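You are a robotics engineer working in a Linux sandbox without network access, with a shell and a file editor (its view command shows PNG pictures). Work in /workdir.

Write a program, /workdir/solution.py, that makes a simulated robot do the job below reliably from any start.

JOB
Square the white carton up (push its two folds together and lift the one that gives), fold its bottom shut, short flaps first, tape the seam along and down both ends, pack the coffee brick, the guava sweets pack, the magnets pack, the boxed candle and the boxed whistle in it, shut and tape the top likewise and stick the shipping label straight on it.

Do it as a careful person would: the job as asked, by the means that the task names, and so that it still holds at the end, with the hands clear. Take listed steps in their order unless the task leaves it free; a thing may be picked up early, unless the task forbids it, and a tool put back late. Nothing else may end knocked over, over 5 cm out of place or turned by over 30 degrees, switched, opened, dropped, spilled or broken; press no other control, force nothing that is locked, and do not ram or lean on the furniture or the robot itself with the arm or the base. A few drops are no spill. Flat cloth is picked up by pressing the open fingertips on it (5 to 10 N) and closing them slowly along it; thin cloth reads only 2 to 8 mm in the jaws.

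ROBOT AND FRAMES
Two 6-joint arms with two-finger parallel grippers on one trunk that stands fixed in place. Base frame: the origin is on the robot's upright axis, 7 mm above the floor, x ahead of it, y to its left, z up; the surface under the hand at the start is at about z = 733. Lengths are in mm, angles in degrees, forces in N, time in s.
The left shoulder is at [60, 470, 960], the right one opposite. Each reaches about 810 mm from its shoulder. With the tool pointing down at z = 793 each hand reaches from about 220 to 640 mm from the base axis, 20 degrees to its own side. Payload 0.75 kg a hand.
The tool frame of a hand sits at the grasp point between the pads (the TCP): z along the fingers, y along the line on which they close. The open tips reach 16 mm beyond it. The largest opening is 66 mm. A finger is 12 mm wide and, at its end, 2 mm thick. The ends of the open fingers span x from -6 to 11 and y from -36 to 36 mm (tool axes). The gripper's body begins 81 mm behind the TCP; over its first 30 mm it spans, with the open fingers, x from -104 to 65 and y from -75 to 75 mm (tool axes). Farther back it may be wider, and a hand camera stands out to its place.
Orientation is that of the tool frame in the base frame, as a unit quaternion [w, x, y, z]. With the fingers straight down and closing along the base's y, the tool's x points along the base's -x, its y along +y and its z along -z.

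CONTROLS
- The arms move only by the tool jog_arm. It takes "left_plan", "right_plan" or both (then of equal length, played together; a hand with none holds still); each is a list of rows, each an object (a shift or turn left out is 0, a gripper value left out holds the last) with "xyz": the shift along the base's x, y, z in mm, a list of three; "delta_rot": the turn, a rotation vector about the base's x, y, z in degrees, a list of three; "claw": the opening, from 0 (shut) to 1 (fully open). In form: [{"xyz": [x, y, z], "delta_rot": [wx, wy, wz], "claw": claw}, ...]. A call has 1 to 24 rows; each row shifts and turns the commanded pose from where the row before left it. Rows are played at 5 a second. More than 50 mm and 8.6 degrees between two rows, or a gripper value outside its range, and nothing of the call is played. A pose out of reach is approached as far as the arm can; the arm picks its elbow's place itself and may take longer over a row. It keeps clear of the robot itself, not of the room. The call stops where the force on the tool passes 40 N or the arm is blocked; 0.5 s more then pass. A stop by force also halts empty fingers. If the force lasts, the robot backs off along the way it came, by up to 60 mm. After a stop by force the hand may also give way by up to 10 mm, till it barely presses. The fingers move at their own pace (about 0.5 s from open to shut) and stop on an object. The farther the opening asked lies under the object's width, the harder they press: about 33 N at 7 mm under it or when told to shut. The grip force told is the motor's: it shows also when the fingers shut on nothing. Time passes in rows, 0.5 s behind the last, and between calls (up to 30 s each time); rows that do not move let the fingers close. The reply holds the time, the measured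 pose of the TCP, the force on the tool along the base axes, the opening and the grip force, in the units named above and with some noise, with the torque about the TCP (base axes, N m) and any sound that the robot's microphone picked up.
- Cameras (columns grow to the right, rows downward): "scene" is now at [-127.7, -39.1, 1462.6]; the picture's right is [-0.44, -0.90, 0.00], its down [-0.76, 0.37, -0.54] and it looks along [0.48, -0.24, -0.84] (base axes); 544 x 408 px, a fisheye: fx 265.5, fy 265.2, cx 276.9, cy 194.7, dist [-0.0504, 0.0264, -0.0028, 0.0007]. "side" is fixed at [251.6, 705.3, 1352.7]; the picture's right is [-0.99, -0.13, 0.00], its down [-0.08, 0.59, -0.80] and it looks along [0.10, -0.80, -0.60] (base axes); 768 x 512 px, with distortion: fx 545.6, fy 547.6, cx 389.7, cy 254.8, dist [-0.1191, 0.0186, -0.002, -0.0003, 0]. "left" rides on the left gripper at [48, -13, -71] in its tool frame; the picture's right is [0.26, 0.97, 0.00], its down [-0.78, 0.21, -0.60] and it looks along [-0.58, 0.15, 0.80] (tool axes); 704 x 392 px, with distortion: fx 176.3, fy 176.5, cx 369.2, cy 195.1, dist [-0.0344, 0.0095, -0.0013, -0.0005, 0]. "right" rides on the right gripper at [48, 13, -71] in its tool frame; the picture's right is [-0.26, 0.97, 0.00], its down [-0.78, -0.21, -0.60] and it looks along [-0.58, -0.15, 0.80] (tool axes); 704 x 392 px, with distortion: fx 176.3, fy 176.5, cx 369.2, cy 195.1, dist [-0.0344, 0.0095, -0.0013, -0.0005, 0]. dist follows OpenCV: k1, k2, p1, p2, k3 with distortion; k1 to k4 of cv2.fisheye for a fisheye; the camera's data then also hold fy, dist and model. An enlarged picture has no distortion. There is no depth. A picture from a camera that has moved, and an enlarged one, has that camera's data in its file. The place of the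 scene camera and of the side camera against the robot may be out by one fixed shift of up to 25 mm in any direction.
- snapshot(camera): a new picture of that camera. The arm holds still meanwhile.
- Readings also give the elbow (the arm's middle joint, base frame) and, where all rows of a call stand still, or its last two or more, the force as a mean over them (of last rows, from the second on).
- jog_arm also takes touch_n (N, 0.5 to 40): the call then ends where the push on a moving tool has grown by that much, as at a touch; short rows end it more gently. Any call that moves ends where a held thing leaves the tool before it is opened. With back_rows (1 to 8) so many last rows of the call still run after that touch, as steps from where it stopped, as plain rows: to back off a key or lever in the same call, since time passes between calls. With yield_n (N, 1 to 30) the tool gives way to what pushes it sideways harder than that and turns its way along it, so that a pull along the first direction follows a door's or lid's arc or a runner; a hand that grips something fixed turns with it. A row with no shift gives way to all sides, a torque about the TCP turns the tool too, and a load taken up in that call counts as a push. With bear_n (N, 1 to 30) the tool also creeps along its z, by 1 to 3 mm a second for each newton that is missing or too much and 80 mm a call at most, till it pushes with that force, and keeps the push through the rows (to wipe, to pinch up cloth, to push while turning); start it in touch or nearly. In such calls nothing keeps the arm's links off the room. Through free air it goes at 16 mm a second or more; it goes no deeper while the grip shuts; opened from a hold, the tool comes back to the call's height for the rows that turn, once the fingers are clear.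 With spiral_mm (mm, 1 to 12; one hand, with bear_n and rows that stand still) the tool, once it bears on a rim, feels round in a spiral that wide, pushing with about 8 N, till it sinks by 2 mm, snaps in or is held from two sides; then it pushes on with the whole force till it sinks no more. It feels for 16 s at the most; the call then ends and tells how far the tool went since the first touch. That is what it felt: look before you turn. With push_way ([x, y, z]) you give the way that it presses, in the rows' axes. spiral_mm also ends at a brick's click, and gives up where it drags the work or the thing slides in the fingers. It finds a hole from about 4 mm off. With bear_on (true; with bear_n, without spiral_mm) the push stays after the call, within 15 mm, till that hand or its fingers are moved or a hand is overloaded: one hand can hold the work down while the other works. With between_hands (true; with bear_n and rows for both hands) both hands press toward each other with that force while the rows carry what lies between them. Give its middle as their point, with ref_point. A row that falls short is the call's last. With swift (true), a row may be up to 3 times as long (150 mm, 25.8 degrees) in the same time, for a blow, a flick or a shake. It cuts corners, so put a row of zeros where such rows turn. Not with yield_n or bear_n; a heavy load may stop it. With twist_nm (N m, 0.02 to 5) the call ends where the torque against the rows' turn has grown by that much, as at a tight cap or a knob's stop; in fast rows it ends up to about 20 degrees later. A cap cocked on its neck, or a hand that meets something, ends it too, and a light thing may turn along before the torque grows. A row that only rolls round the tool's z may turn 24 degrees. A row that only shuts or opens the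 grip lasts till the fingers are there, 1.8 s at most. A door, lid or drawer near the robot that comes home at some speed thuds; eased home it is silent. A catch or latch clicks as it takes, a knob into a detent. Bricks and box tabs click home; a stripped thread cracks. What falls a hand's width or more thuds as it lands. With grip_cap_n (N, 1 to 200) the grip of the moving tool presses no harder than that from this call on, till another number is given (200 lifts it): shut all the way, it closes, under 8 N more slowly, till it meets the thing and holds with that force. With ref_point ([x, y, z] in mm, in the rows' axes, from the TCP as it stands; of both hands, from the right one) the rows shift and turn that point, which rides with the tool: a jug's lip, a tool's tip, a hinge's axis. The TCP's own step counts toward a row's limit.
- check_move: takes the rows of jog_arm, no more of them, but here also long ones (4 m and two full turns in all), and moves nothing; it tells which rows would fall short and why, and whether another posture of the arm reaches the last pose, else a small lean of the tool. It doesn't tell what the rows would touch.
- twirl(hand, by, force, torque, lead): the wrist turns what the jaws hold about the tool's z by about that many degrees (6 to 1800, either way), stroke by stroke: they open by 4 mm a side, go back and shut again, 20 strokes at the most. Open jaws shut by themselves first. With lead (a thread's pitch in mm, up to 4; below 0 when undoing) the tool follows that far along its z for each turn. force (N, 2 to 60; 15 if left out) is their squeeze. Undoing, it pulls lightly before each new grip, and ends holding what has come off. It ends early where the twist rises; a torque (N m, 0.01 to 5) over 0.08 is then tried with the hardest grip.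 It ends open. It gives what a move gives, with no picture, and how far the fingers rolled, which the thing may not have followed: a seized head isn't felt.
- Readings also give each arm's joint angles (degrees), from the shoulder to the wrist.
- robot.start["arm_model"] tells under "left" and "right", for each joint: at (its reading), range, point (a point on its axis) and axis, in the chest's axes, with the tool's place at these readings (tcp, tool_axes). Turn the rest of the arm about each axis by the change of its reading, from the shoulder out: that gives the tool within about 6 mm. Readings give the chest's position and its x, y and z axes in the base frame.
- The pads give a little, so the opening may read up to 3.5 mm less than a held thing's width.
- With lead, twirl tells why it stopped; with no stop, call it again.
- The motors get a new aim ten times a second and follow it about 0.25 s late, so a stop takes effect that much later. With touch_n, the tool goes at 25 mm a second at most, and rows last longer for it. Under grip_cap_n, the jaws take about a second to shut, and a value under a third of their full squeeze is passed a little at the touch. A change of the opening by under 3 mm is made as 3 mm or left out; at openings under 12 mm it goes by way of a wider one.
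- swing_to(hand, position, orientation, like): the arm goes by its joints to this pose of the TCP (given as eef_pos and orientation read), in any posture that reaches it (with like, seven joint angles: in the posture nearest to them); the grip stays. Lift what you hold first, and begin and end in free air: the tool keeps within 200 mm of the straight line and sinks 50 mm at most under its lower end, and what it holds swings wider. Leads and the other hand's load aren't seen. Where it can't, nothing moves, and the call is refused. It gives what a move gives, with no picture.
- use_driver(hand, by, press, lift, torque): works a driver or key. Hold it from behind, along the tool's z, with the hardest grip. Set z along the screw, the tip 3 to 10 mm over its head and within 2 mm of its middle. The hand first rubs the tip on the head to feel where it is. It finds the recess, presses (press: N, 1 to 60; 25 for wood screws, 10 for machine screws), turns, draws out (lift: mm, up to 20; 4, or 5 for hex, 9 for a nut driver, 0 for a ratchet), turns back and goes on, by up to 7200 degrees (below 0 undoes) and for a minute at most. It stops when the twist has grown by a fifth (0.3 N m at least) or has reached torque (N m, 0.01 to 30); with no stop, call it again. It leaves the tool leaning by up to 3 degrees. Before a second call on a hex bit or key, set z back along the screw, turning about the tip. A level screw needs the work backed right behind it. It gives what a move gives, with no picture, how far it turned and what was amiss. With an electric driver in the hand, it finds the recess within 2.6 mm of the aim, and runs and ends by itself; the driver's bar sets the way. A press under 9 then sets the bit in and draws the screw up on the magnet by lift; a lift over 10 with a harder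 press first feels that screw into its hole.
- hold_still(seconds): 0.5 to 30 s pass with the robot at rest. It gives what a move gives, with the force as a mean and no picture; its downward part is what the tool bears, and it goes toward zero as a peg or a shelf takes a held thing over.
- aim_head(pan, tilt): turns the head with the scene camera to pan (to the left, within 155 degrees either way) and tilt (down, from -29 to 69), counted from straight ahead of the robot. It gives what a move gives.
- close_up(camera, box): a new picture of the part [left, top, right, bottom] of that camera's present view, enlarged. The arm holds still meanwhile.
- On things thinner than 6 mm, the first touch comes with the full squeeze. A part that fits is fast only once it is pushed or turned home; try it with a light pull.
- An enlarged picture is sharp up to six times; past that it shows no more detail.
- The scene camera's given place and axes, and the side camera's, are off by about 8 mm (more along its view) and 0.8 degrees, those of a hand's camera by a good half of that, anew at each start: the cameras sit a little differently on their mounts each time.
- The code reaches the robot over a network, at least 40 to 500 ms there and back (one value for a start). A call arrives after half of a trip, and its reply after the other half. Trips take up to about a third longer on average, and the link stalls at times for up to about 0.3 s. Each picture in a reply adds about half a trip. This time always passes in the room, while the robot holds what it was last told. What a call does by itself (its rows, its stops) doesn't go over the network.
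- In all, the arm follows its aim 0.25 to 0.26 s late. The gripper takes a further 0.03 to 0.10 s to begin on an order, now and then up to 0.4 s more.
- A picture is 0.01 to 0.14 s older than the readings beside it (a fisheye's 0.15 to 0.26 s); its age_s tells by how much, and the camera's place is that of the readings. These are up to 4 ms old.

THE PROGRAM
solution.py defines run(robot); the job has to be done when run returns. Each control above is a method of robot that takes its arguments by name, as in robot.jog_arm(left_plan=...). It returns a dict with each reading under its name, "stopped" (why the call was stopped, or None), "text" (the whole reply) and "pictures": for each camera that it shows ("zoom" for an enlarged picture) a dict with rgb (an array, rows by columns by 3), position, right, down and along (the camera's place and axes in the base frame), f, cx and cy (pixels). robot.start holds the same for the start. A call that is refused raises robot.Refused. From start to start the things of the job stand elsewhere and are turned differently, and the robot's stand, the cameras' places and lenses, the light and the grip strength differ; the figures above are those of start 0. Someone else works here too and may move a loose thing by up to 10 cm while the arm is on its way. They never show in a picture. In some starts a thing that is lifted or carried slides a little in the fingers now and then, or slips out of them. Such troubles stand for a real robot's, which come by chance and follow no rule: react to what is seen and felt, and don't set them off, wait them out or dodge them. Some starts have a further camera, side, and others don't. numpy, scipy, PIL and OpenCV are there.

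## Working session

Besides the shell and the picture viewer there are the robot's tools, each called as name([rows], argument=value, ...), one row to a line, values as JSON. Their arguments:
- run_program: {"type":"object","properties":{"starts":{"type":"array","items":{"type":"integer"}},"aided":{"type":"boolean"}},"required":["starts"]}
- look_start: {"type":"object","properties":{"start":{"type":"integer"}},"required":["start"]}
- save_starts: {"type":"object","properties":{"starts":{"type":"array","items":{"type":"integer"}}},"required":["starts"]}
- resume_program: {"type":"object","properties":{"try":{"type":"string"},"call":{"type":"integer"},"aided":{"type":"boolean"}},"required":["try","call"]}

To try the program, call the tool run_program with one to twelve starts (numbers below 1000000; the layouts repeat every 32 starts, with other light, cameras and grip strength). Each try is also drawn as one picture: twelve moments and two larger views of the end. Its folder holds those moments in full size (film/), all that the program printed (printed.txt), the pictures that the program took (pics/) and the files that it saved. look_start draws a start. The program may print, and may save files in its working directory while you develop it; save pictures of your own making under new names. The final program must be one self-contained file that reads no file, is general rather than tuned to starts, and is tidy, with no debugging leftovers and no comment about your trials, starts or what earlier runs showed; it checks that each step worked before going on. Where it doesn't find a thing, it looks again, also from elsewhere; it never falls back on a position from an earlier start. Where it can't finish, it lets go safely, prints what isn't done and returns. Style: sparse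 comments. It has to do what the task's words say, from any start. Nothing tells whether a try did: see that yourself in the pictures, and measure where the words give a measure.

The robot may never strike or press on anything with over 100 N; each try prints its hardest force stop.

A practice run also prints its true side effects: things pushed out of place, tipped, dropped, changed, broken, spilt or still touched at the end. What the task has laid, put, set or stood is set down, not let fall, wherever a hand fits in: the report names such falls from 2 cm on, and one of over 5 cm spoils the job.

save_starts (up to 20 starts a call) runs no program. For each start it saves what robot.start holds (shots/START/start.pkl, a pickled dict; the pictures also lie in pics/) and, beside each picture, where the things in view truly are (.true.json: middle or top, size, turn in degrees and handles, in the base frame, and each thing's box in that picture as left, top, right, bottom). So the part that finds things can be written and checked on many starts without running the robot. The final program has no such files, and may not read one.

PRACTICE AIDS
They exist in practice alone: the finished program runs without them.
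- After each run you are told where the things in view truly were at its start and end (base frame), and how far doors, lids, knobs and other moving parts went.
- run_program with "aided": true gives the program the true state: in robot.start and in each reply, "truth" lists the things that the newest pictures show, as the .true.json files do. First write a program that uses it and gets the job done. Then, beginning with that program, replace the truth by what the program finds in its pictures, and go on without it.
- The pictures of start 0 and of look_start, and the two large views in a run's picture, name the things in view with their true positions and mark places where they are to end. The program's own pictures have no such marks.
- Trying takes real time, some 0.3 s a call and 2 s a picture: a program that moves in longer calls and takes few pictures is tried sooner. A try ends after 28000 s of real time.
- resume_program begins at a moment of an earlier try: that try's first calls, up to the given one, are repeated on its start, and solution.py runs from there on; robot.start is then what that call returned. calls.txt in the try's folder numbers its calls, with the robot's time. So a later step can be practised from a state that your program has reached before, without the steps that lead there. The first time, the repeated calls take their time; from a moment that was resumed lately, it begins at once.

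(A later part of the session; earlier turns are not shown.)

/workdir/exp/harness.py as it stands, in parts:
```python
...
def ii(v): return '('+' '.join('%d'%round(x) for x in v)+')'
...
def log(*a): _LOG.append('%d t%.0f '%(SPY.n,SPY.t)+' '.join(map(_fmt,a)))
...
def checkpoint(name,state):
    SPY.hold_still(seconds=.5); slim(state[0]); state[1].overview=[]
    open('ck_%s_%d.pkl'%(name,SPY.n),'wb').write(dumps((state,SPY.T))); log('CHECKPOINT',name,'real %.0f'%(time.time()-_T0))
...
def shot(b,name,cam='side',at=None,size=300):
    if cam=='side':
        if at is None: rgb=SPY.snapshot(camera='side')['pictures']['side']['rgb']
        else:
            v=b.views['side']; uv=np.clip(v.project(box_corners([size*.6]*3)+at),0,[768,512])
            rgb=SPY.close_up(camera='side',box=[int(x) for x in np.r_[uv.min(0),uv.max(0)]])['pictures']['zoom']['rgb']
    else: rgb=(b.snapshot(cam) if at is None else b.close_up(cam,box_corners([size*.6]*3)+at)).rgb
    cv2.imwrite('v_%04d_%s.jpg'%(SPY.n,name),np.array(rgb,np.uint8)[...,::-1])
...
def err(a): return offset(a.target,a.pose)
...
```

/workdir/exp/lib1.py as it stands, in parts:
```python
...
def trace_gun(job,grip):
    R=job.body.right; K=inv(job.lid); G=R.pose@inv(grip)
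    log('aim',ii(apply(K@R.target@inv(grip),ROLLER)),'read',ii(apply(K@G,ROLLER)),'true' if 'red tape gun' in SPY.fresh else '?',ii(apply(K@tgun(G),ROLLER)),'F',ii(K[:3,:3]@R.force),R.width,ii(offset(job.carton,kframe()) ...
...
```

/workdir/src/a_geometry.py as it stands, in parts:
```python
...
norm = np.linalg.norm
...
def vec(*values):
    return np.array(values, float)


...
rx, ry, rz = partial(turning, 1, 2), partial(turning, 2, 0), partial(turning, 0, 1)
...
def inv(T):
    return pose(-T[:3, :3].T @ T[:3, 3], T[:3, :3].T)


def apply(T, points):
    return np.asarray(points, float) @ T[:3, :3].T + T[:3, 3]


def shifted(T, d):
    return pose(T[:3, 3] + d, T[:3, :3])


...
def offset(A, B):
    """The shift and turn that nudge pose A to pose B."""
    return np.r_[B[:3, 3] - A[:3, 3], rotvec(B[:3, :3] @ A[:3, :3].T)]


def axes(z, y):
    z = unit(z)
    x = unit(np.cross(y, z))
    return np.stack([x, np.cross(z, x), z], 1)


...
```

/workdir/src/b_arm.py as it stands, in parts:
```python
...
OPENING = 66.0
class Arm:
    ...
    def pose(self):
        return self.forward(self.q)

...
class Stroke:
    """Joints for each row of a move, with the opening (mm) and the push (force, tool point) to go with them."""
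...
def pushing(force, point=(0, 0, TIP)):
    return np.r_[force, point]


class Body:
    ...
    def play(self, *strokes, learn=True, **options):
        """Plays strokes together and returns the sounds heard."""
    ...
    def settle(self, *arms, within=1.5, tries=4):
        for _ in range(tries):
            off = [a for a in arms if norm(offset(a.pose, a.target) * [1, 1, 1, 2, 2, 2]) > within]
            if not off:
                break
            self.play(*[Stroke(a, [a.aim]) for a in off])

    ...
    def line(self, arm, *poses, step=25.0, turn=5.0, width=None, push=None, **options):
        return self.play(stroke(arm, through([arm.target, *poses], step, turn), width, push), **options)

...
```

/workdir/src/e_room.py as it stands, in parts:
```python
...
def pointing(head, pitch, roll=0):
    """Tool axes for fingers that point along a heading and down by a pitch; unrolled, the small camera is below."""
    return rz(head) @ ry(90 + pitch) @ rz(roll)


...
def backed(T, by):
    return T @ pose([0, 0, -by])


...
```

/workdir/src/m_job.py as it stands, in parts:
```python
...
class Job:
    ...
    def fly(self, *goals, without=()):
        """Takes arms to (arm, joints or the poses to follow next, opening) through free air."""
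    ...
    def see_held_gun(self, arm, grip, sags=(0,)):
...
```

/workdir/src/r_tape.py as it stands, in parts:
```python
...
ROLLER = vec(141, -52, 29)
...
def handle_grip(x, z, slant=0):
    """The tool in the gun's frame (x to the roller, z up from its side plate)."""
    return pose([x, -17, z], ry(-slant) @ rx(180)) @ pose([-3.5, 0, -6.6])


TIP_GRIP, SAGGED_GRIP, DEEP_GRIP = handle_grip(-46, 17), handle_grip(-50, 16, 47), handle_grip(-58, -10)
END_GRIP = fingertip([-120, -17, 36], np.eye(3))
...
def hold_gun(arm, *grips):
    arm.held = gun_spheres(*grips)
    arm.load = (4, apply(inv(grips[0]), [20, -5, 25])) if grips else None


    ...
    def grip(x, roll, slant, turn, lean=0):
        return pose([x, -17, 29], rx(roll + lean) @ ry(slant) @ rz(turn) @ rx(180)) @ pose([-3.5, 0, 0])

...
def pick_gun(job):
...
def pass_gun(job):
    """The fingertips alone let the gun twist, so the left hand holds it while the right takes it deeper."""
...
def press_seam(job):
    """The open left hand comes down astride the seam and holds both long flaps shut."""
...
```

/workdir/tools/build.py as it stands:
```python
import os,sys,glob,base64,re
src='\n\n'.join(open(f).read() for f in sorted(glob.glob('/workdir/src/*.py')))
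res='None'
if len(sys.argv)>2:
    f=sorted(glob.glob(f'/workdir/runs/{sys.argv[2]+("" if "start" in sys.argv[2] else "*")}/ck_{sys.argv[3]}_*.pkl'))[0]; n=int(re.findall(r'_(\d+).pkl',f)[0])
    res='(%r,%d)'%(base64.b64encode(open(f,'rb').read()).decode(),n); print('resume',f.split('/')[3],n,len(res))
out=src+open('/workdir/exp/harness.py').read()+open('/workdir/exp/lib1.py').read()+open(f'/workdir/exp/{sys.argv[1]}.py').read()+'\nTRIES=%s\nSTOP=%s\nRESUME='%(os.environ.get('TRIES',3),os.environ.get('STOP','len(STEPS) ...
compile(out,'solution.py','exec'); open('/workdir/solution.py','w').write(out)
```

View /workdir/runs/094_start76/film.png

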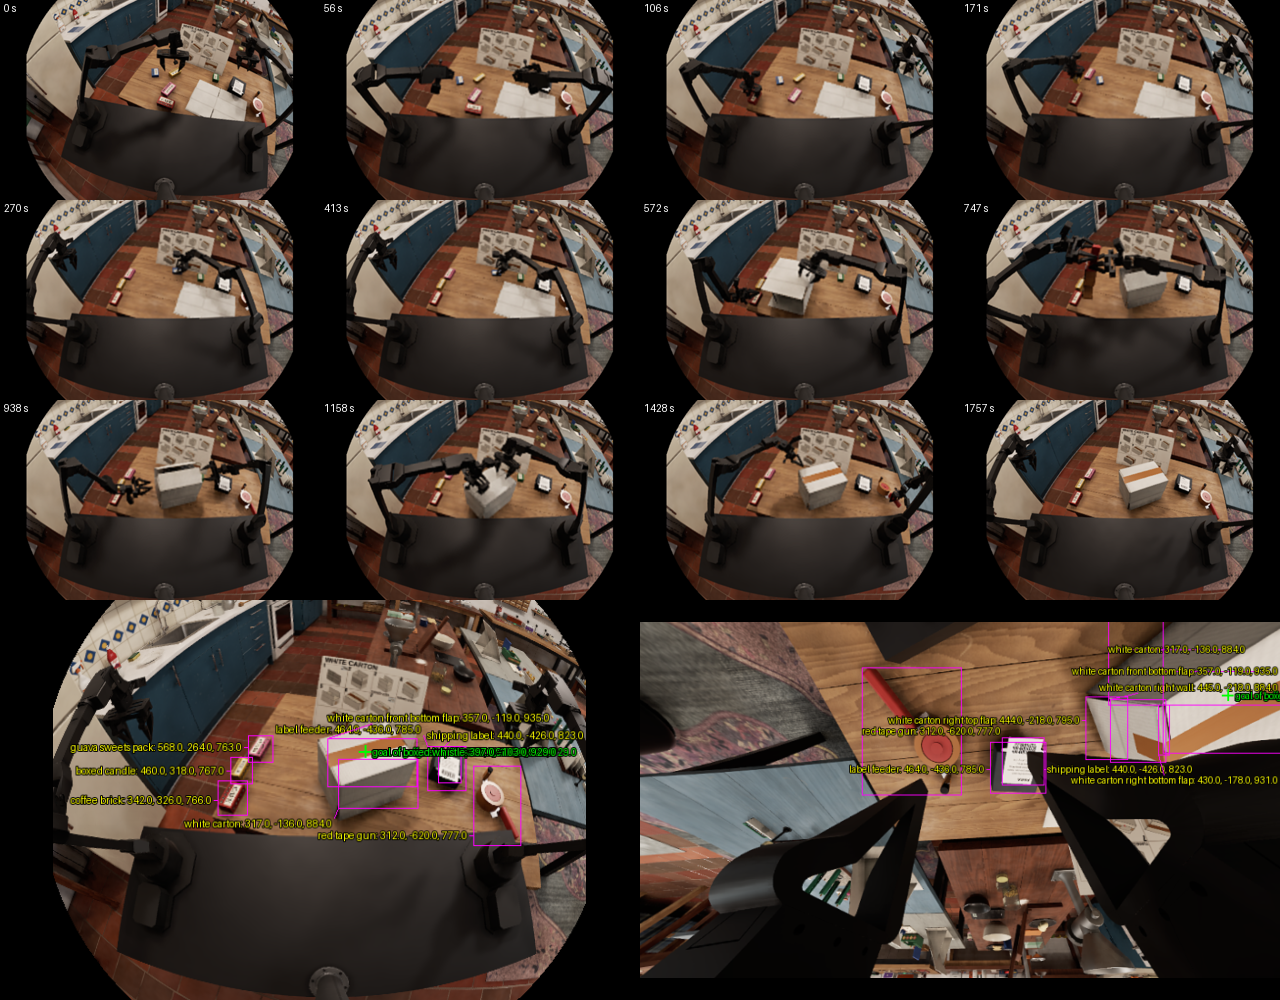

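```bash
cd /workdir && awk '$1>=661' runs/094_start76/log.txt | grep -vE "see_thing|see_label|easiest|see_gun" | cut -c1-150 | sed -n '1,12p;/deep/,$p' | head -70; cat tools/mont.py; ls runs/094_start76 | grep -E "o_0(500|477|598)"
```

```text
666 t1109 see_carton 24/85! FAILED
675 t1123 see_carton 15/90! 85/98 at (333 -34 132) err (-48 61 -34 25) skew 4 (89 51 90 53) W88 B[90? 89 52 53?] T[0? 1? 1? -2?]
691 t1123 plan slide [('left', 14, ((np.float64(333.2660212799168), np.float64(-33.92950135367587), 112.28571428571429), np.float64(80.0), 180, -10)),
694 t1149 see_carton 78/97 at (333 -34 132) err (0 -1 1 1) skew 4 (89 51 90 53) W88 B[89 89 52 53] T[0? 1 1? -2?]
709 t1167 see_carton 23/86! 81/95 at (318 -49 128) err (-13 9 -3 3) skew 4 (89 51 90 54) W88 B[89? 89 53 53?] T[0? 1? 1? -2?]
709 t1167 plan slide [('left', 14, ((np.float64(318.2570771094184), np.float64(-48.52837171544495), 112.28571428571429), np.float64(80.0), 180, -10)),
712 t1181 see_carton 75/97 at (318 -49 128) err (0 -1 1 1) skew 4 (89 52 89 54) W88 B[89 89 53 53] T[0? 1 1? -2?]
722 t1194 see_carton 77/95 at (328 -40 120) err (-1 -1 1 0) skew 4 (89 52 89 53) W88 B[89 89 53 53] T[0 1? 1? -2?]
722 t1194 plan slide [('left', 15, ((np.float64(327.9702787337638), np.float64(-40.088299141366136), 112.28571428571429), np.float64(80.0), 180, -10))
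725 t1201 see_carton 83/104 at (328 -40 121) err (-1 0 1 0) skew 4 (89 51 89 53) W88 B[89 89 53 53] T[0? 1 1? -2?]
734 t1213 see_carton 74/96 at (330 -40 112) err (-1 0 1 0) skew 4 (89 50 89 53) W88 B[89 89 53 53] T[0? 1 1? -2?]
734 t1213 plan slide [('right', 15, ((395, -110, np.float64(112.47248336201906)), 0, 180, 10))]
784 t1302 deep 16.00 (3 5 4)
791 t1320 see_carton 84/109 at (394 -111 113) err (0 -1 1 0) skew 4 (88 40 89 54) W88 B[89 89 53 53] T[0? 1? 0? 2?]
800 t1329 see_carton 93/113 at (396 -110 114) err (-1 0 1 1) skew 4 (90 90 90 93) W88 B[90 90 90 90] T[0 1? 0? 2?]
801 t1334 aim (-161 0 -55) read (-162 0 -55) true (-159 3 -58) F (-1 1 0) 15.80 (1 0 -1)
802 t1334 see_held_gun 80/96 roller err (0 -1 0) slid (-4 3 -1 0 1 0) 15.80
803 t1336 aim (-138 0 -55) read (-140 0 -56) true (-138 -1 -56) F (-2 -7 -7) 15.80 (1 0 -1)
804 t1340 aim (-128 0 -8) read (-121 0 -7) true (-135 4 -16) F (-3 -2 -8) 17.40 (1 1 -1)
805 t1343 aim (-156 0 -55) read (-157 -1 -55) true (-159 -1 -59) F (0 0 0) 15.80 (1 0 -1)
806 t1344 aim (-138 0 -55) read (-139 0 -56) true (-140 1 -59) F (-1 -5 -7) 15.80 (1 0 -1)
807 t1348 TEXT ['heard: rip, rip']
807 t1348 aim (-128 0 -8) read (-115 2 -5) true (-136 1 -20) F (-5 -1 -8) 18.60 (1 1 -1)
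809 t1356 aim (-106 0 26) read (-105 1 26) true (-108 1 22) F (-2 4 -5) 15.80 (1 1 -1)
810 t1356 see_held_gun 82/102 roller err (-1 -4 -1) slid (-5 -2 1 4 2 0) 15.80
811 t1358 aim (-106 0 12) read (-106 0 11) true (-103 -2 11) F (-1 0 0) 15.80 (1 1 -1)
812 t1362 TEXT ['heard: rip, rip, rip']
812 t1362 aim (-35 0 12) read (-37 -1 11) true (-34 -2 10) F (-4 3 2) 15.80 (1 0 -1)
817 t1377 TEXT ['heard: rip, rip, rip']
818 t1379 TEXT ['heard: rip']
818 t1379 aim (120 0 12) read (117 0 11) true (119 0 11) F (-5 4 1) 15.80 (-3 3 -1)
820 t1387 aim (142 -5 -12) read (144 -5 -6) true (147 -6 -8) F (3 -3 -2) 15.80 (-3 3 -1)
821 t1389 aim (136 -5 -18) read (132 -5 -22) true (141 6 -28) F (2 0 -4) 16.40 (-3 3 -1)
822 t1391 aim (133 -5 -18) read (130 -5 -23) true (141 7 -31) F (7 -4 -3) 16.80 (-3 3 -1)
823 t1393 aim (130 -5 -18) read (125 -5 -26) true (146 21 -39) F (4 -2 -5) 17.20 (-3 3 -1)
824 t1395 aim (127 -5 -18) read (124 -5 -24) true (146 21 -37) F (3 -1 -4) 17.40 (-3 3 -1)
825 t1397 aim (124 -5 -18) read (123 -4 -26) true (145 22 -39) F (8 -3 -4) 17.50 (-3 3 -1)
826 t1399 TEXT ['heard: snap']
826 t1399 aim (121 -5 -18) read (119 -4 -26) true (144 22 -42) F (10 -3 -2) 18.20 (-3 3 -1)
827 t1404 aim (161 -5 70) read (163 -5 66) true (174 25 68) F (2 0 -8) 16.00 (-3 3 -1)
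839 t1443 see_carton 65/87 at (393 -108 113) err (0 -1 1 1) skew 4 (90 90 90 92) W88 B[90 90 90 90] T[0 1 0? 2?]
842 t1443 tape (42 42 42 41 39 34 0 0 0 0) (10 12 25 34 39 40 0 0 0 -1) (42 44 44 50 -5 0 47 48 0 0)
842 t1443 TROUBLE the tape does not cover the seam and both ends tape_seam:2582
848 t1452 see_carton 69/78 at (393 -108 113) err (0 -1 1 1) skew 4 (90 90 90 90) W88 B[90 90 90 90] T[0 1? 0? 2?]
855 t1472 see_carton 68/88 at (393 -108 113) err (0 -1 1 1) skew 4 (89 91 90 90) W88 B[90? 90 90 90?] T[0? 1 0? 2?]
925 t1574 see_held_gun 67/73 roller err (0 -1 5) slid (-1 5 0 0 -16 -1) 21.80
933 t1585 see_held_gun 64/72 roller err (0 0 5) slid (-1 3 1 1 1 -1) 21.80
939 t1594 deep 15.80 (0 -2 3)
945 t1611 see_carton 59/88 at (393 -108 113) err (0 -1 1 1) skew 4 (89 91 90 90) W88 B[90 90 90 90] T[0? 1? 0? 2?]
952 t1618 see_carton 80/110 at (394 -110 114) err (0 -1 1 2) skew 4 (90 90 90 91) W88 B[90 90 90 90] T[0 1? 0? 2?]
953 t1623 aim (-161 0 -55) read (-162 2 -55) true (-160 27 -59) F (0 -1 -1) 15.60 (0 1 -2)
957 t1626 see_held_gun 83/101 roller err (-3 0 3) slid (-8 4 -4 -4 6 -1) 15.60
958 t1628 aim (-138 0 -55) read (-137 -1 -55) true (-138 -3 -56) F (-1 1 -2) 15.60 (0 1 -2)
959 t1632 aim (-128 0 -8) read (-120 -2 -6) true (-135 8 -14) F (-3 -1 -8) 16.80 (0 1 -2)
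960 t1635 aim (-156 0 -55) read (-155 -4 -53) true (-161 6 -56) F (0 0 -1) 15.80 (0 1 -2)
961 t1637 aim (-138 0 -55) read (-138 -4 -54) true (-144 7 -57) F (-2 -6 -8) 15.80 (0 1 -2)
962 t1640 aim (-128 0 -8) read (-116 -2 -7) true (-134 9 -17) F (-5 0 -9) 17.40 (0 1 -2)
963 t1643 aim (-156 0 -55) read (-156 -4 -53) true (-165 15 -57) F (-1 0 -1) 15.80 (0 1 -2)
964 t1645 aim (-138 0 -55) read (-139 -3 -55) true (-148 15 -59) F (-2 -6 -7) 15.80 (0 1 -2)
965 t1649 aim (-128 0 -8) read (-108 0 -3) true (-135 14 -18) F (-5 -1 -8) 19.00 (0 1 -2)
966 t1652 aim (-156 0 -55) read (-158 -3 -53) true (-166 18 -58) F (-1 -1 0) 16.00 (0 1 -2)
966 t1652 TROUBLE the tape does not stick to the carton tape_seam:2576>lay_tape:2140
970 t1657 see_carton 63/74 at (395 -111 113) err (0 -1 1 1) skew 4 (90 89 90 91) W88 B[90 90 90 90] T[0 1? 0? 2?]
972 t1662 see_carton 67/79 at (395 -111 113) err (1 -1 1 1) skew 4 (90 89 90 91) W88 B[90? 90 90 90] T[0? 1 0? 2?]
1031 t1756 GAVE UP Failed('the tape does not stick to the carton') main:2854>attempt:2651>attempt:2647>tape_seam:2576>lay_tape:2140
1031 t1756 END real 2209
import sys,glob,cv2,numpy as np,os
def mont(files,out,cols=3,w=520):
    ims=[]
    for f in files:
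        im=cv2.imread(f) if isinstance(f,str) else f
        s=w/im.shape[1]; im=cv2.resize(im,None,fx=s,fy=s,interpolation=cv2.INTER_AREA if s<1 else cv2.INTER_CUBIC)
        if isinstance(f,str): cv2.putText(im,os.path.basename(f)[:-4],(4,16),0,0.5,(0,255,255),1)
        ims.append(im[:,:w])
    rows=[]
    for i in range(0,len(ims),cols):
        r=ims[i:i+cols]; h=max(x.shape[0] for x in r)
        row=np.zeros((h,w*cols,3),np.uint8)
        for j,x in enumerate(r): row[:x.shape[0],j*w:j*w+x.shape[1]]=x
        rows.append(row)
    cv2.imwrite(out,np.vstack(rows))
if __name__=='__main__':
    mont(sys.argv[3:],'/workdir/view/m.png',int(sys.argv[1]),int(sys.argv[2]))
o_0477_0.jpg
o_0500_0.jpg
o_0598_0.jpg
```

```bash
cd /workdir; cat tools/wall2.py; python3 tools/mont.py 2 640 runs/094_start76/o_0500_0.jpg runs/094_start76/o_0802_0.jpg runs/094_start76/v_0842_tape.jpg runs/094_start76/o_0598_0.jpg
```

```text
# second wall of each taping: roller aim x,z > true x,y,z, sounds, carton shift
import sys,glob,re
for pat in sys.argv[1:]:
  for d in sorted(glob.glob('/workdir/runs/'+pat+'*')):
    out=None; h=''
    for l in open(d+'/log.txt'):
        if 'TEXT' in l and 'heard' in l: h='r'*l.count('rip')+'S'*l.count('snap')
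        m=re.search(r'aim \((.*?)\) read \((.*?)\) (\S+) \((.*?)\) F \((.*?)\) ([\d.]+) \((.*?)\)',l)
        if m:
            a=list(map(int,m[1].split()))
            if a[0]>138 and a[1]==-5 and -15<a[2]<10: out=[l.split()[0]]
            if out is not None and a[0]<150: out.append('%d>%s%s'%(a[0],m[4].replace(' ',','),h)); last=m[7]
            h=''
        if ' tape (' in l and out:
            v=[list(map(int,x.split())) for x in re.findall(r'\((.*?)\)',l)]
            print(d[-2:],out[0],'ok ' if min(max(x[k] for x in v) for k in(8,9))>6 else 'BAD',*out[1:8],'| C',last); out=None
```

View /workdir/view/m.png

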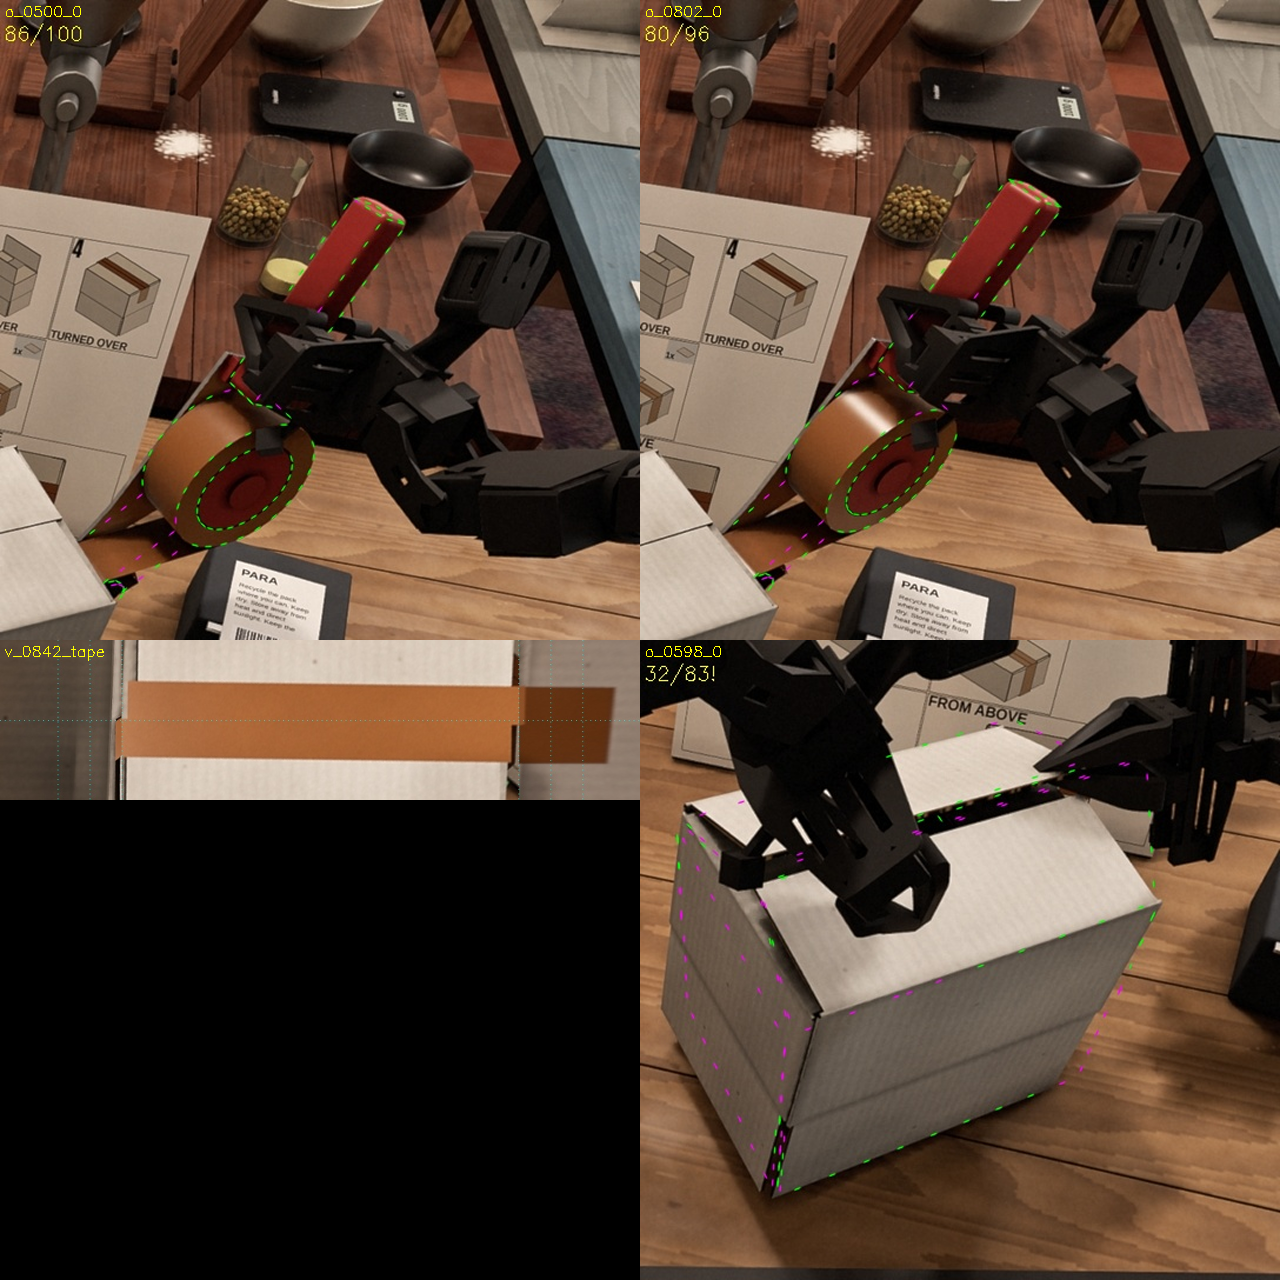

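```bash
cd /workdir && cat > tools/wall1.py <<'E'
# first wall of each taping
import sys,glob,re,pickle
for pat in sys.argv[1:]:
  for d in sorted(glob.glob('/workdir/runs/'+pat+'*')):
    out=[]; h=''; tr={n:r for n,k,r,kw in pickle.load(open(d+'/trace.pkl','rb'))}; g=0
    for l in open(d+'/log.txt'):
        if 'TEXT' in l and 'heard' in l: h='r'*l.count('rip')+'S'*l.count('snap')
        if ' deep ' in l: g=tr[int(l.split()[0])]['right_gripper_force']; out.append('| w'+l.split()[3][:4])
        m=re.search(r'aim \((.*?)\) read \((.*?)\) (\S+) \((.*?)\) F \((.*?)\) ([\d.]+) \((.*?)\)',l)
        if m:
            if m[1]=='-128 0 -8': out.append('%s>%s,%s%s'%(m[2].split()[0][1:],m[4][1:].replace(' ',','),m[6][:4],h))
            h=''
    if out: print(d[-2:],'g%.0f'%g,*out[:12])
E
python3 tools/wall1.py 092 093 094; python3 tools/wall2.py 094
```

```text
64 g22 | w17.3
65 g30 | w14.8 129>132,2,-10,15.6rrr | w15.2 128>136,10,-13,16.0rrr | w15.2 128>134,-3,-11,15.2rrr
67 g29 | w15.7 128>135,0,-13,16.2rrr | w15.9 127>134,1,-13,16.2rrr
68 g33 | w15.9 131>134,2,-9,15.4rr | w15.4 127>134,-3,-8,15.6rrrrSS
69 g27 | w16.3 125>136,10,-2,17.5r | w16.7 123>129,9,-7,17.1rr | w16.3 126>133,5,-11,17.1rrr
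70 g33 | w16.0 128>135,2,-11,16.4rrr
71 g22 | w15.8 124>134,8,-9,16.6rr | w16.2 125>135,7,-2,16.7rr | w15.7 125>135,-6,-6,16.1rr
73 g33 | w15.4 132>134,3,-8,16.0rr | w15.4 128>133,1,-10,15.4rrr
74 g33 | w15.2 132>132,2,-14,15.2rrr | w15.2 127>132,-4,-9,15.2rrrS
75 g33 | w15.0 133>135,5,-11,15.4rrr | w15.7 129>134,1,-9,16.4rrr
77 g33 | w15.8 126>130,5,5,15.8rr | w15.8 129>134,0,-7,16.2rr | w15.8 128>134,-4,-9,15.8rr
79 g30 | w16.2 132>133,5,-6,16.6rr
80 g23 | w15.7 124>134,2,-11,16.5rrr | w16.0 125>136,-1,-14,17.1rrrrSS
81 g32 | w15.7 131>136,8,-8,15.7rrr | w15.7 126>135,1,-13,15.7rrr
82 g28 | w15.5 127>135,1,-12,16.5rrr | w15.5 131>136,-1,-9,16.2rrr | w15.2 125>135,10,-11,15.8rr | w14.9 129>135,-2,-5,15.5rr
83 g33 | w15.3 130>134,-1,-7,15.9rrr | w15.1 130>133,-8,-2,15.3rr
85 g33 | w15.8 130>135,0,-2,16.4rr | w15.6 129>135,3,-7,16.0rr | w16.4 130>136,1,-8,16.2rr
86 g25 | w16.3 126>136,6,-8,17.5rr | w16.6 125>136,2,-6,17.7rr
76 g21 | w15.7 120>135,14,-13,17.2 115>136,18,-17,18.2 107>135,23,-20,19.4 | w16.0 121>135,4,-16,17.4 115>136,1,-20,18.6rr | w15.8 120>135,8,-14,16.8 116>134,9,-17,17.4 108>135,14,-18,19.0
78 g33 | w15.4 128>136,6,-11,16.1rrr | w15.4 127>135,-3,-9,15.0rrr
79 g30 | w15.5 130>136,6,-8,16.2rr | w15.5 128>133,-4,-6,15.7rrr
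84 g25 | w15.3 126>135,4,-10,16.5rr | w15.6 126>133,1,-15,16.2rrrS
85 g34 | w15.8 126>132,4,5,16.4rrr | w15.6 128>137,-4,-5,16.0rr
87 g33 | w16.0 129>136,-1,-9,16.0rrr
88 g24 | w15.9 125>134,9,-13,17.6rrr | w15.9 126>134,3,-8,17.1rrrS
89 g33 | w15.8 133>136,-2,-5,15.4rr | w15.8 129>135,0,-9,15.6rrrrSS
76 820 BAD 142>147,-6,-8 136>141,6,-28 133>141,7,-31 130>146,21,-39 127>146,21,-37 124>145,22,-39 121>144,22,-42S | C -3 3 -1
78 312 ok  142>147,-3,-11 136>140,-4,-22r 134>140,0,-46rr 132>141,2,-48 132>141,8,-51S | C -2 2 0
78 600 ok  142>145,5,-16 136>137,3,-28r 134>138,2,-50r 132>136,5,-54rS | C -1 0 0
79 236 ok  142>146,-1,-16 136>140,1,-30 133>139,6,-32r 131>139,8,-50 128>139,8,-52rrr 126>139,10,-59 126>142,10,-58S | C -2 1 0
79 573 ok  142>147,3,-17 136>137,2,-27r 134>138,3,-51 131>138,2,-49rrr 129>137,3,-55rS | C -1 0 0
84 215 ok  142>148,0,-14 136>139,4,-30 133>141,10,-36 130>140,13,-35r 128>143,26,-51 125>143,28,-53 122>143,28,-52 | C -2 1 0
84 562 ok  142>148,-2,-13 136>138,-1,-31 133>139,-1,-29 130>139,0,-33r 128>139,14,-53 125>141,14,-54rrrrSS | C -1 1 0
85 211 ok  142>147,0,-8 136>141,-2,-25r 134>141,0,-41 131>139,8,-41 128>138,9,-44rr 126>139,9,-47 126>141,11,-50S | C 0 1 -1
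85 595 ok  142>145,1,-6 136>138,-2,-20r 134>136,-1,-39rr 132>137,-1,-40 132>140,0,-46rS | C 0 0 -1
87 244 ok  142>147,-4,-11 136>140,-1,-26r 134>141,3,-44 131>141,3,-45rrr 129>140,4,-51 129>144,6,-51S | C -2 2 0
88 298 ok  142>149,-3,-12 136>139,-2,-24 133>138,4,-26 130>139,9,-25r 128>139,10,-47 125>137,12,-47rrr 123>140,15,-55 | C 0 1 -1
88 643 ok  142>149,1,-15 136>138,0,-26r 134>137,1,-47 131>137,1,-48r 129>138,1,-51 129>142,3,-57rSS | C 0 1 -1
89 219 ok  142>148,1,-12 136>137,-2,-28 133>138,1,-30r 131>137,0,-48r 129>137,0,-53 129>133,2,-52S | C 8 -2 3
89 559 ok  142>147,1,-15 136>137,0,-28 133>137,-1,-31r 131>136,1,-49r 129>137,1,-54rS | C 0 -1 -1
```

```bash
cd /workdir; sed -n '1,/^def carton_boxes/p' src/e_room.py | head -50; cat tools/sub.py; ls runs/094_start76/pics | sed -n '1,3p'; ls runs/094_start76/pics | wc -l
```

```text
# ---------------------------------------------------------------- shapes and free paths

FINGER = np.array([(3.3 - 3.3 * k + s * (2.5 + 13.5 * k), 1 + 15 * k, 14 - 64 * k, 2.2 + 8.3 * k)
                   for k in (0, 0.1, 0.22, 0.38, 0.56, 0.77, 1) for s in (-1, 1)] + [(-9, 17, -68, 12), (9, 17, -68, 12)])
PALM = np.array([(0, y, -90, 19) for y in (-62, -38, -13, 13, 38, 62)]
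                + [(-12, 0, -115, 33), (-52, 0, -128, 18), (-89, 0, -119, 30), (0, 0, -160, 36), (0, 0, -200, 40)])
LENS = np.array([(53, -13, -85, 13), (32, -8, -88, 9)])
PLATFORM = (pose([-70, 0, 803]), vec(500, 1400, 60))
ARM_BASES = [(pose([60, y, 873]), vec(180, 180, 80)) for y in (-470, 470)]


def arm_spheres(arm, q, width, bare=False):
    """Centres and radii of spheres that cover the arm, its hand and what it holds, for each row of joints."""
    _, elbow, _, wrist, T = arm.chain(np.atleast_2d(q))
    finger = FINGER + [0, width / 2, 0, 0]
    hand = np.vstack([finger, finger * [1, -1, 1, 1], PALM, LENS * [1, arm.side, 1, 1], Arm.held if bare else arm.held])
    links = np.r_[np.linspace(wrist, elbow, 8)[1:], np.linspace(elbow, arm.shoulder, 6)[1:4]].swapaxes(0, 1)
    centres = hand[:, :3] @ T[:, :3, :3].swapaxes(1, 2) + T[:, None, :3, 3]
    return np.hstack([centres, links]), np.r_[hand[:, 3], [38] * 4, [50] * 6]


def gaps(centres, radii, boxes):
    """Distance of each sphere from the nearest box (pose, size), as far as it matters."""
    points, least = centres.reshape(-1, 3), np.full(centres.size // 3, 110.0)
    for T, size in boxes:
        near = ((points - T[:3, 3]) ** 2) @ np.ones(3) < (norm(size) / 2 + 110) ** 2
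        d = np.abs(T[:3, :3].T @ (points[near] - T[:3, 3]).T) - size[:, None] / 2
        least[near] = np.minimum(least[near], norm(np.maximum(d, 0), axis=0) + np.minimum(d.max(0), 0))
    return least.reshape(centres.shape[:-1]) - radii


def lowest(boxes):
    return min(apply(T, box_corners(size))[:, 2].min() for T, size in boxes)


def gap_between(a, b):
    """The least distance of two sets of spheres, row by row."""
    squares = (a[0] ** 2).sum(2)[:, :, None] + (b[0] ** 2).sum(2)[:, None] - 2 * a[0] @ b[0].swapaxes(1, 2)
    return (np.sqrt(np.abs(squares)) - a[1][:, None] - b[1]).min((1, 2))


HALF_LENGTH, HALF_WIDTH, HALF_HEIGHT, FLAP, BOARD = 122.0, 87.0, 50.5, 86.5, 4.0


def hinge(k, end=1, skew=0):
    """Frame of a flap's hinge in the carton's (x along, z to the upper end): x out of the wall, z along the unfolded flap.

    Flaps 0 and 2 are the short ones. The carton is square at a skew of 0 and flat at 88."""
    if k % 2:
        wall = pose((2 - k) * (rz(-skew) @ vec(0, HALF_WIDTH - 2, 0) + 2 * Y), rz(90 * k))
def sub(f,a,b,n=1):
    f='/workdir/'+f; s=open(f).read(); assert a in s,(f,a); open(f,'w').write(s.replace(a,b) if n==0 else s.replace(a,b,n))
def cut(f,a,b,new):
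    f='/workdir/'+f; s=open(f).read(); i=s.index(a); j=s.index(b,i) if b else len(s); open(f,'w').write(s[:i]+new+s[j:])
000_left.json
000_left.png
000_right.json
764
```

```bash
cd /workdir && cat > exp/e1.py <<'E'
def regrip(job,x,z):
    body,(left,right)=job.body,job.body.arms
    gun=left.pose@inv(job.see_held_gun(left,END_GRIP))
    way=[gun@handle_grip(x-9,h) for h in (90,10,z)]
    if norm(offset(right.pose,way[1]))>60: job.fly((right,way,50))
    body.line(right,*way[1:],step=8,width=42); body.settle(right,within=2.5,tries=2); body.grip(right,28)
    G=handle_grip(x,z); body.line(right,gun@G,step=5,learn=False); log('e',err(right)); body.grip(right,0,grip_cap_n=200); log('deep',x,z,right.width,ii(right.force))
    shot(body,'deep','scene',right.pose[:3,3],200); shot(body,'deepl','left')
    hold_gun(left); hold_gun(right,G)
    body.play(Stroke(left,[left.aim]*3,OPENING),Stroke(right,[right.aim]*3)); body.line(left,backed(left.target,80))
    return G
def hand_back(job,G):
    body,(left,right)=job.body,job.body.arms
    gun=pose([290,job.carton[1,3]+275,1110],pointing(97,0))@inv(DEEP_GRIP)
    job.fly((left,[backed(gun@END_GRIP,110),gun@END_GRIP],OPENING),(right,[gun@G],None)); body.settle(left,right)
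    gun=right.pose@inv(job.see_held_gun(right,G))
    body.line(left,backed(gun@END_GRIP,45),gun@END_GRIP,step=15); body.settle(left); body.grip(left,0,grip_cap_n=200); log('left',left.width)
    hold_gun(left,END_GRIP); hold_gun(right); body.play(Stroke(left,[left.aim]*3),Stroke(right,[right.aim]*3,30)); body.line(right,gun@handle_grip(-72,10),step=8,width=42)
def test(job,grip):
    body,(left,right)=job.body,job.body.arms
    lid,wall=job.lid,136
    def at(x,z,lean): return lid@pose([x,0,z],ry(lean)@axes(Y,-X))@pose(-ROLLER)@grip
    def roll(*places,push=None,step=4):
        push=push and pushing(lid[:3,:3]@vec(push[0],0,push[1]),apply(inv(grip),ROLLER))
        body.line(right,*[at(*p) for p in places],step=step,push=push,learn=False); trace_gun(job,grip)
    job.fly((right,[at(-wall-50,90,-15)],None)); job.upper[:]=90,45,90,50
    press_seam(job); lid=job.lid
    roll((-wall-35,40,-20),(-wall-25,-55,-20),step=15); body.settle(right); grip=job.see_held_gun(right,grip)
    roll((-wall-2,-75,-20))
    for f in (1,3,6,9,12): roll((-wall+8,-75,-20),(-wall+8,-75,-20),push=(f,0))
    roll((-wall-25,-55,-20),(-wall-50,90,-15),step=15); body.line(left,shifted(left.target,80*Z))
    return grip
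def main(robot,st):
    b,job,k=st
    pick_gun(job); pass_gun(job); checkpoint('passed',st)
    for x,z in (-64,-22),(-68,-30),(-58,-10):
        hand_back(job,test(job,regrip(job,x,z)))
E
python3 tools/build.py e1 094_start76 fold1
```

```text
resume 094_start76 442 29776
```

resume_program(try="094_start76", call=442, aided=true)

```text
start 76: the program ran to its end; ended at 985 s after 177 calls; force stops 1, the hardest at 42 N; side effects: order gun is still touched; picture: runs/095_start76/film.png
truly, at the start (base frame, mm): white carton middle [340.0, -211.0, 750.0], turned -110.0 degrees; coffee brick middle [266.0, 66.0, 766.0], turned -103.0 degrees; white carton inside top [298.0, -196.0, 836.0], turned -110.0 degrees; guava sweets pack middle [370.0, 64.0, 763.0], turned 152.0 degrees; magnets pack middle [504.0, 181.0, 760.0], turned -166.0 degrees; boxed candle middle [518.0, 39.0, 767.0], turned 136.0 degrees; boxed whistle middle [536.0, -272.0, 765.0], turned -9.0 degrees; shipping label middle [441.0, -425.0, 823.0], turned -114.0 degrees; label feeder middle [465.0, -435.0, 785.0], turned -114.0 degrees; white carton back top flap middle [371.0, -403.0, 760.0], turned to 0.0 degrees (shut 90.0, open 0.0); white carton front top flap middle [429.0, -243.0, 750.0], turned to 0.0 degrees (shut 90.0, open 0.0); white carton back wall middle [282.0, -371.0, 760.0], turned to 178.0 degrees (shut 90.0, open 0.0); white carton left top flap middle [437.0, -209.0, 757.0], turned to 0.0 degrees (shut 90.0, open 0.0); white carton left bottom flap middle [268.0, -147.0, 757.0], turned to 0.0 degrees (shut 90.0, open 0.0); white carton left wall middle [352.0, -178.0, 757.0], turned to 2.0 degrees (shut 90.0, open 0.0); white carton front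 bottom flap middle [252.0, -179.0, 750.0], turned to 0.0 degrees (shut 90.0, open 0.0)
truly, at the end (base frame, mm): white carton middle [324.0, -127.0, 884.0], turned -73.0 degrees; coffee brick middle [342.0, 326.0, 766.0], turned 164.0 degrees; white carton inside top [407.0, -102.0, 929.0], turned -73.0 degrees; guava sweets pack middle [568.0, 264.0, 763.0], turned -16.0 degrees; magnets pack middle [584.0, -91.0, 760.0], turned 90.0 degrees; boxed candle middle [460.0, 318.0, 767.0], turned 165.0 degrees; boxed whistle middle [536.0, -272.0, 765.0], turned -9.0 degrees; shipping label middle [440.0, -426.0, 823.0], turned -113.0 degrees; red tape gun middle [312.0, 138.0, 1058.0], turned -82.0 degrees; white carton left bottom flap middle [384.0, -30.0, 932.0], turned to 88.9 degrees (shut 90.0, open 0.0); white carton left wall middle [373.0, 12.0, 884.0], turned to 87.7 degrees (shut 90.0, open 0.0); white carton front bottom flap middle [357.0, -117.0, 961.0], turned to 53.0 degrees (shut 90.0, open 0.0); white carton back bottom flap middle [459.0, -93.0, 961.0], turned to 53.2 degrees (shut 90.0, open 0.0); white carton left top flap middle [373.0, 12.0, 795.0], turned to 0.0 degrees (shut 90.0, open 0.0); white carton back wall middle [492.0, -83.0, 884.0], turned to 92.3 degrees (shut 90.0, open 0.0); white carton front top flap middle [323.0, -127.0, 791.0], turned to -1.0 degrees (shut 90.0, open 0.0)
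truly, parts that move: white carton back top flap turns from 90 (shut) to 0 (open) degrees: 0 at the start, 0 to 3.8 on the way, 0.7 at the end; white carton front top flap turns from 90 (shut) to 0 (open) degrees: 0 at the start, -1.6 to 2.7 on the way, -1 at the end; white carton back wall turns from 90 (shut) to 0 (open) degrees: 178 at the start, 83.2 to 178 on the way, 92.3 at the end; white carton left top flap turns from 90 (shut) to 0 (open) degrees: 0 at the start, 0 to 0 on the way, 0 at the end; white carton left bottom flap turns from 90 (shut) to 0 (open) degrees: 0 at the start, 0 to 94.3 on the way, 88.9 at the end; white carton left wall turns from 90 (shut) to 0 (open) degrees: 2 at the start, 2 to 96.8 on the way, 87.7 at the end; white carton front bottom flap turns from 90 (shut) to 0 (open) degrees: 0 at the start, -2.1 to 90.3 on the way, 53 at the end; white carton back bottom flap turns from 90 (shut) to 0 (open) degrees: 0 at the start, -1.2 to 90.3 on the way, 53.2 at the end
```

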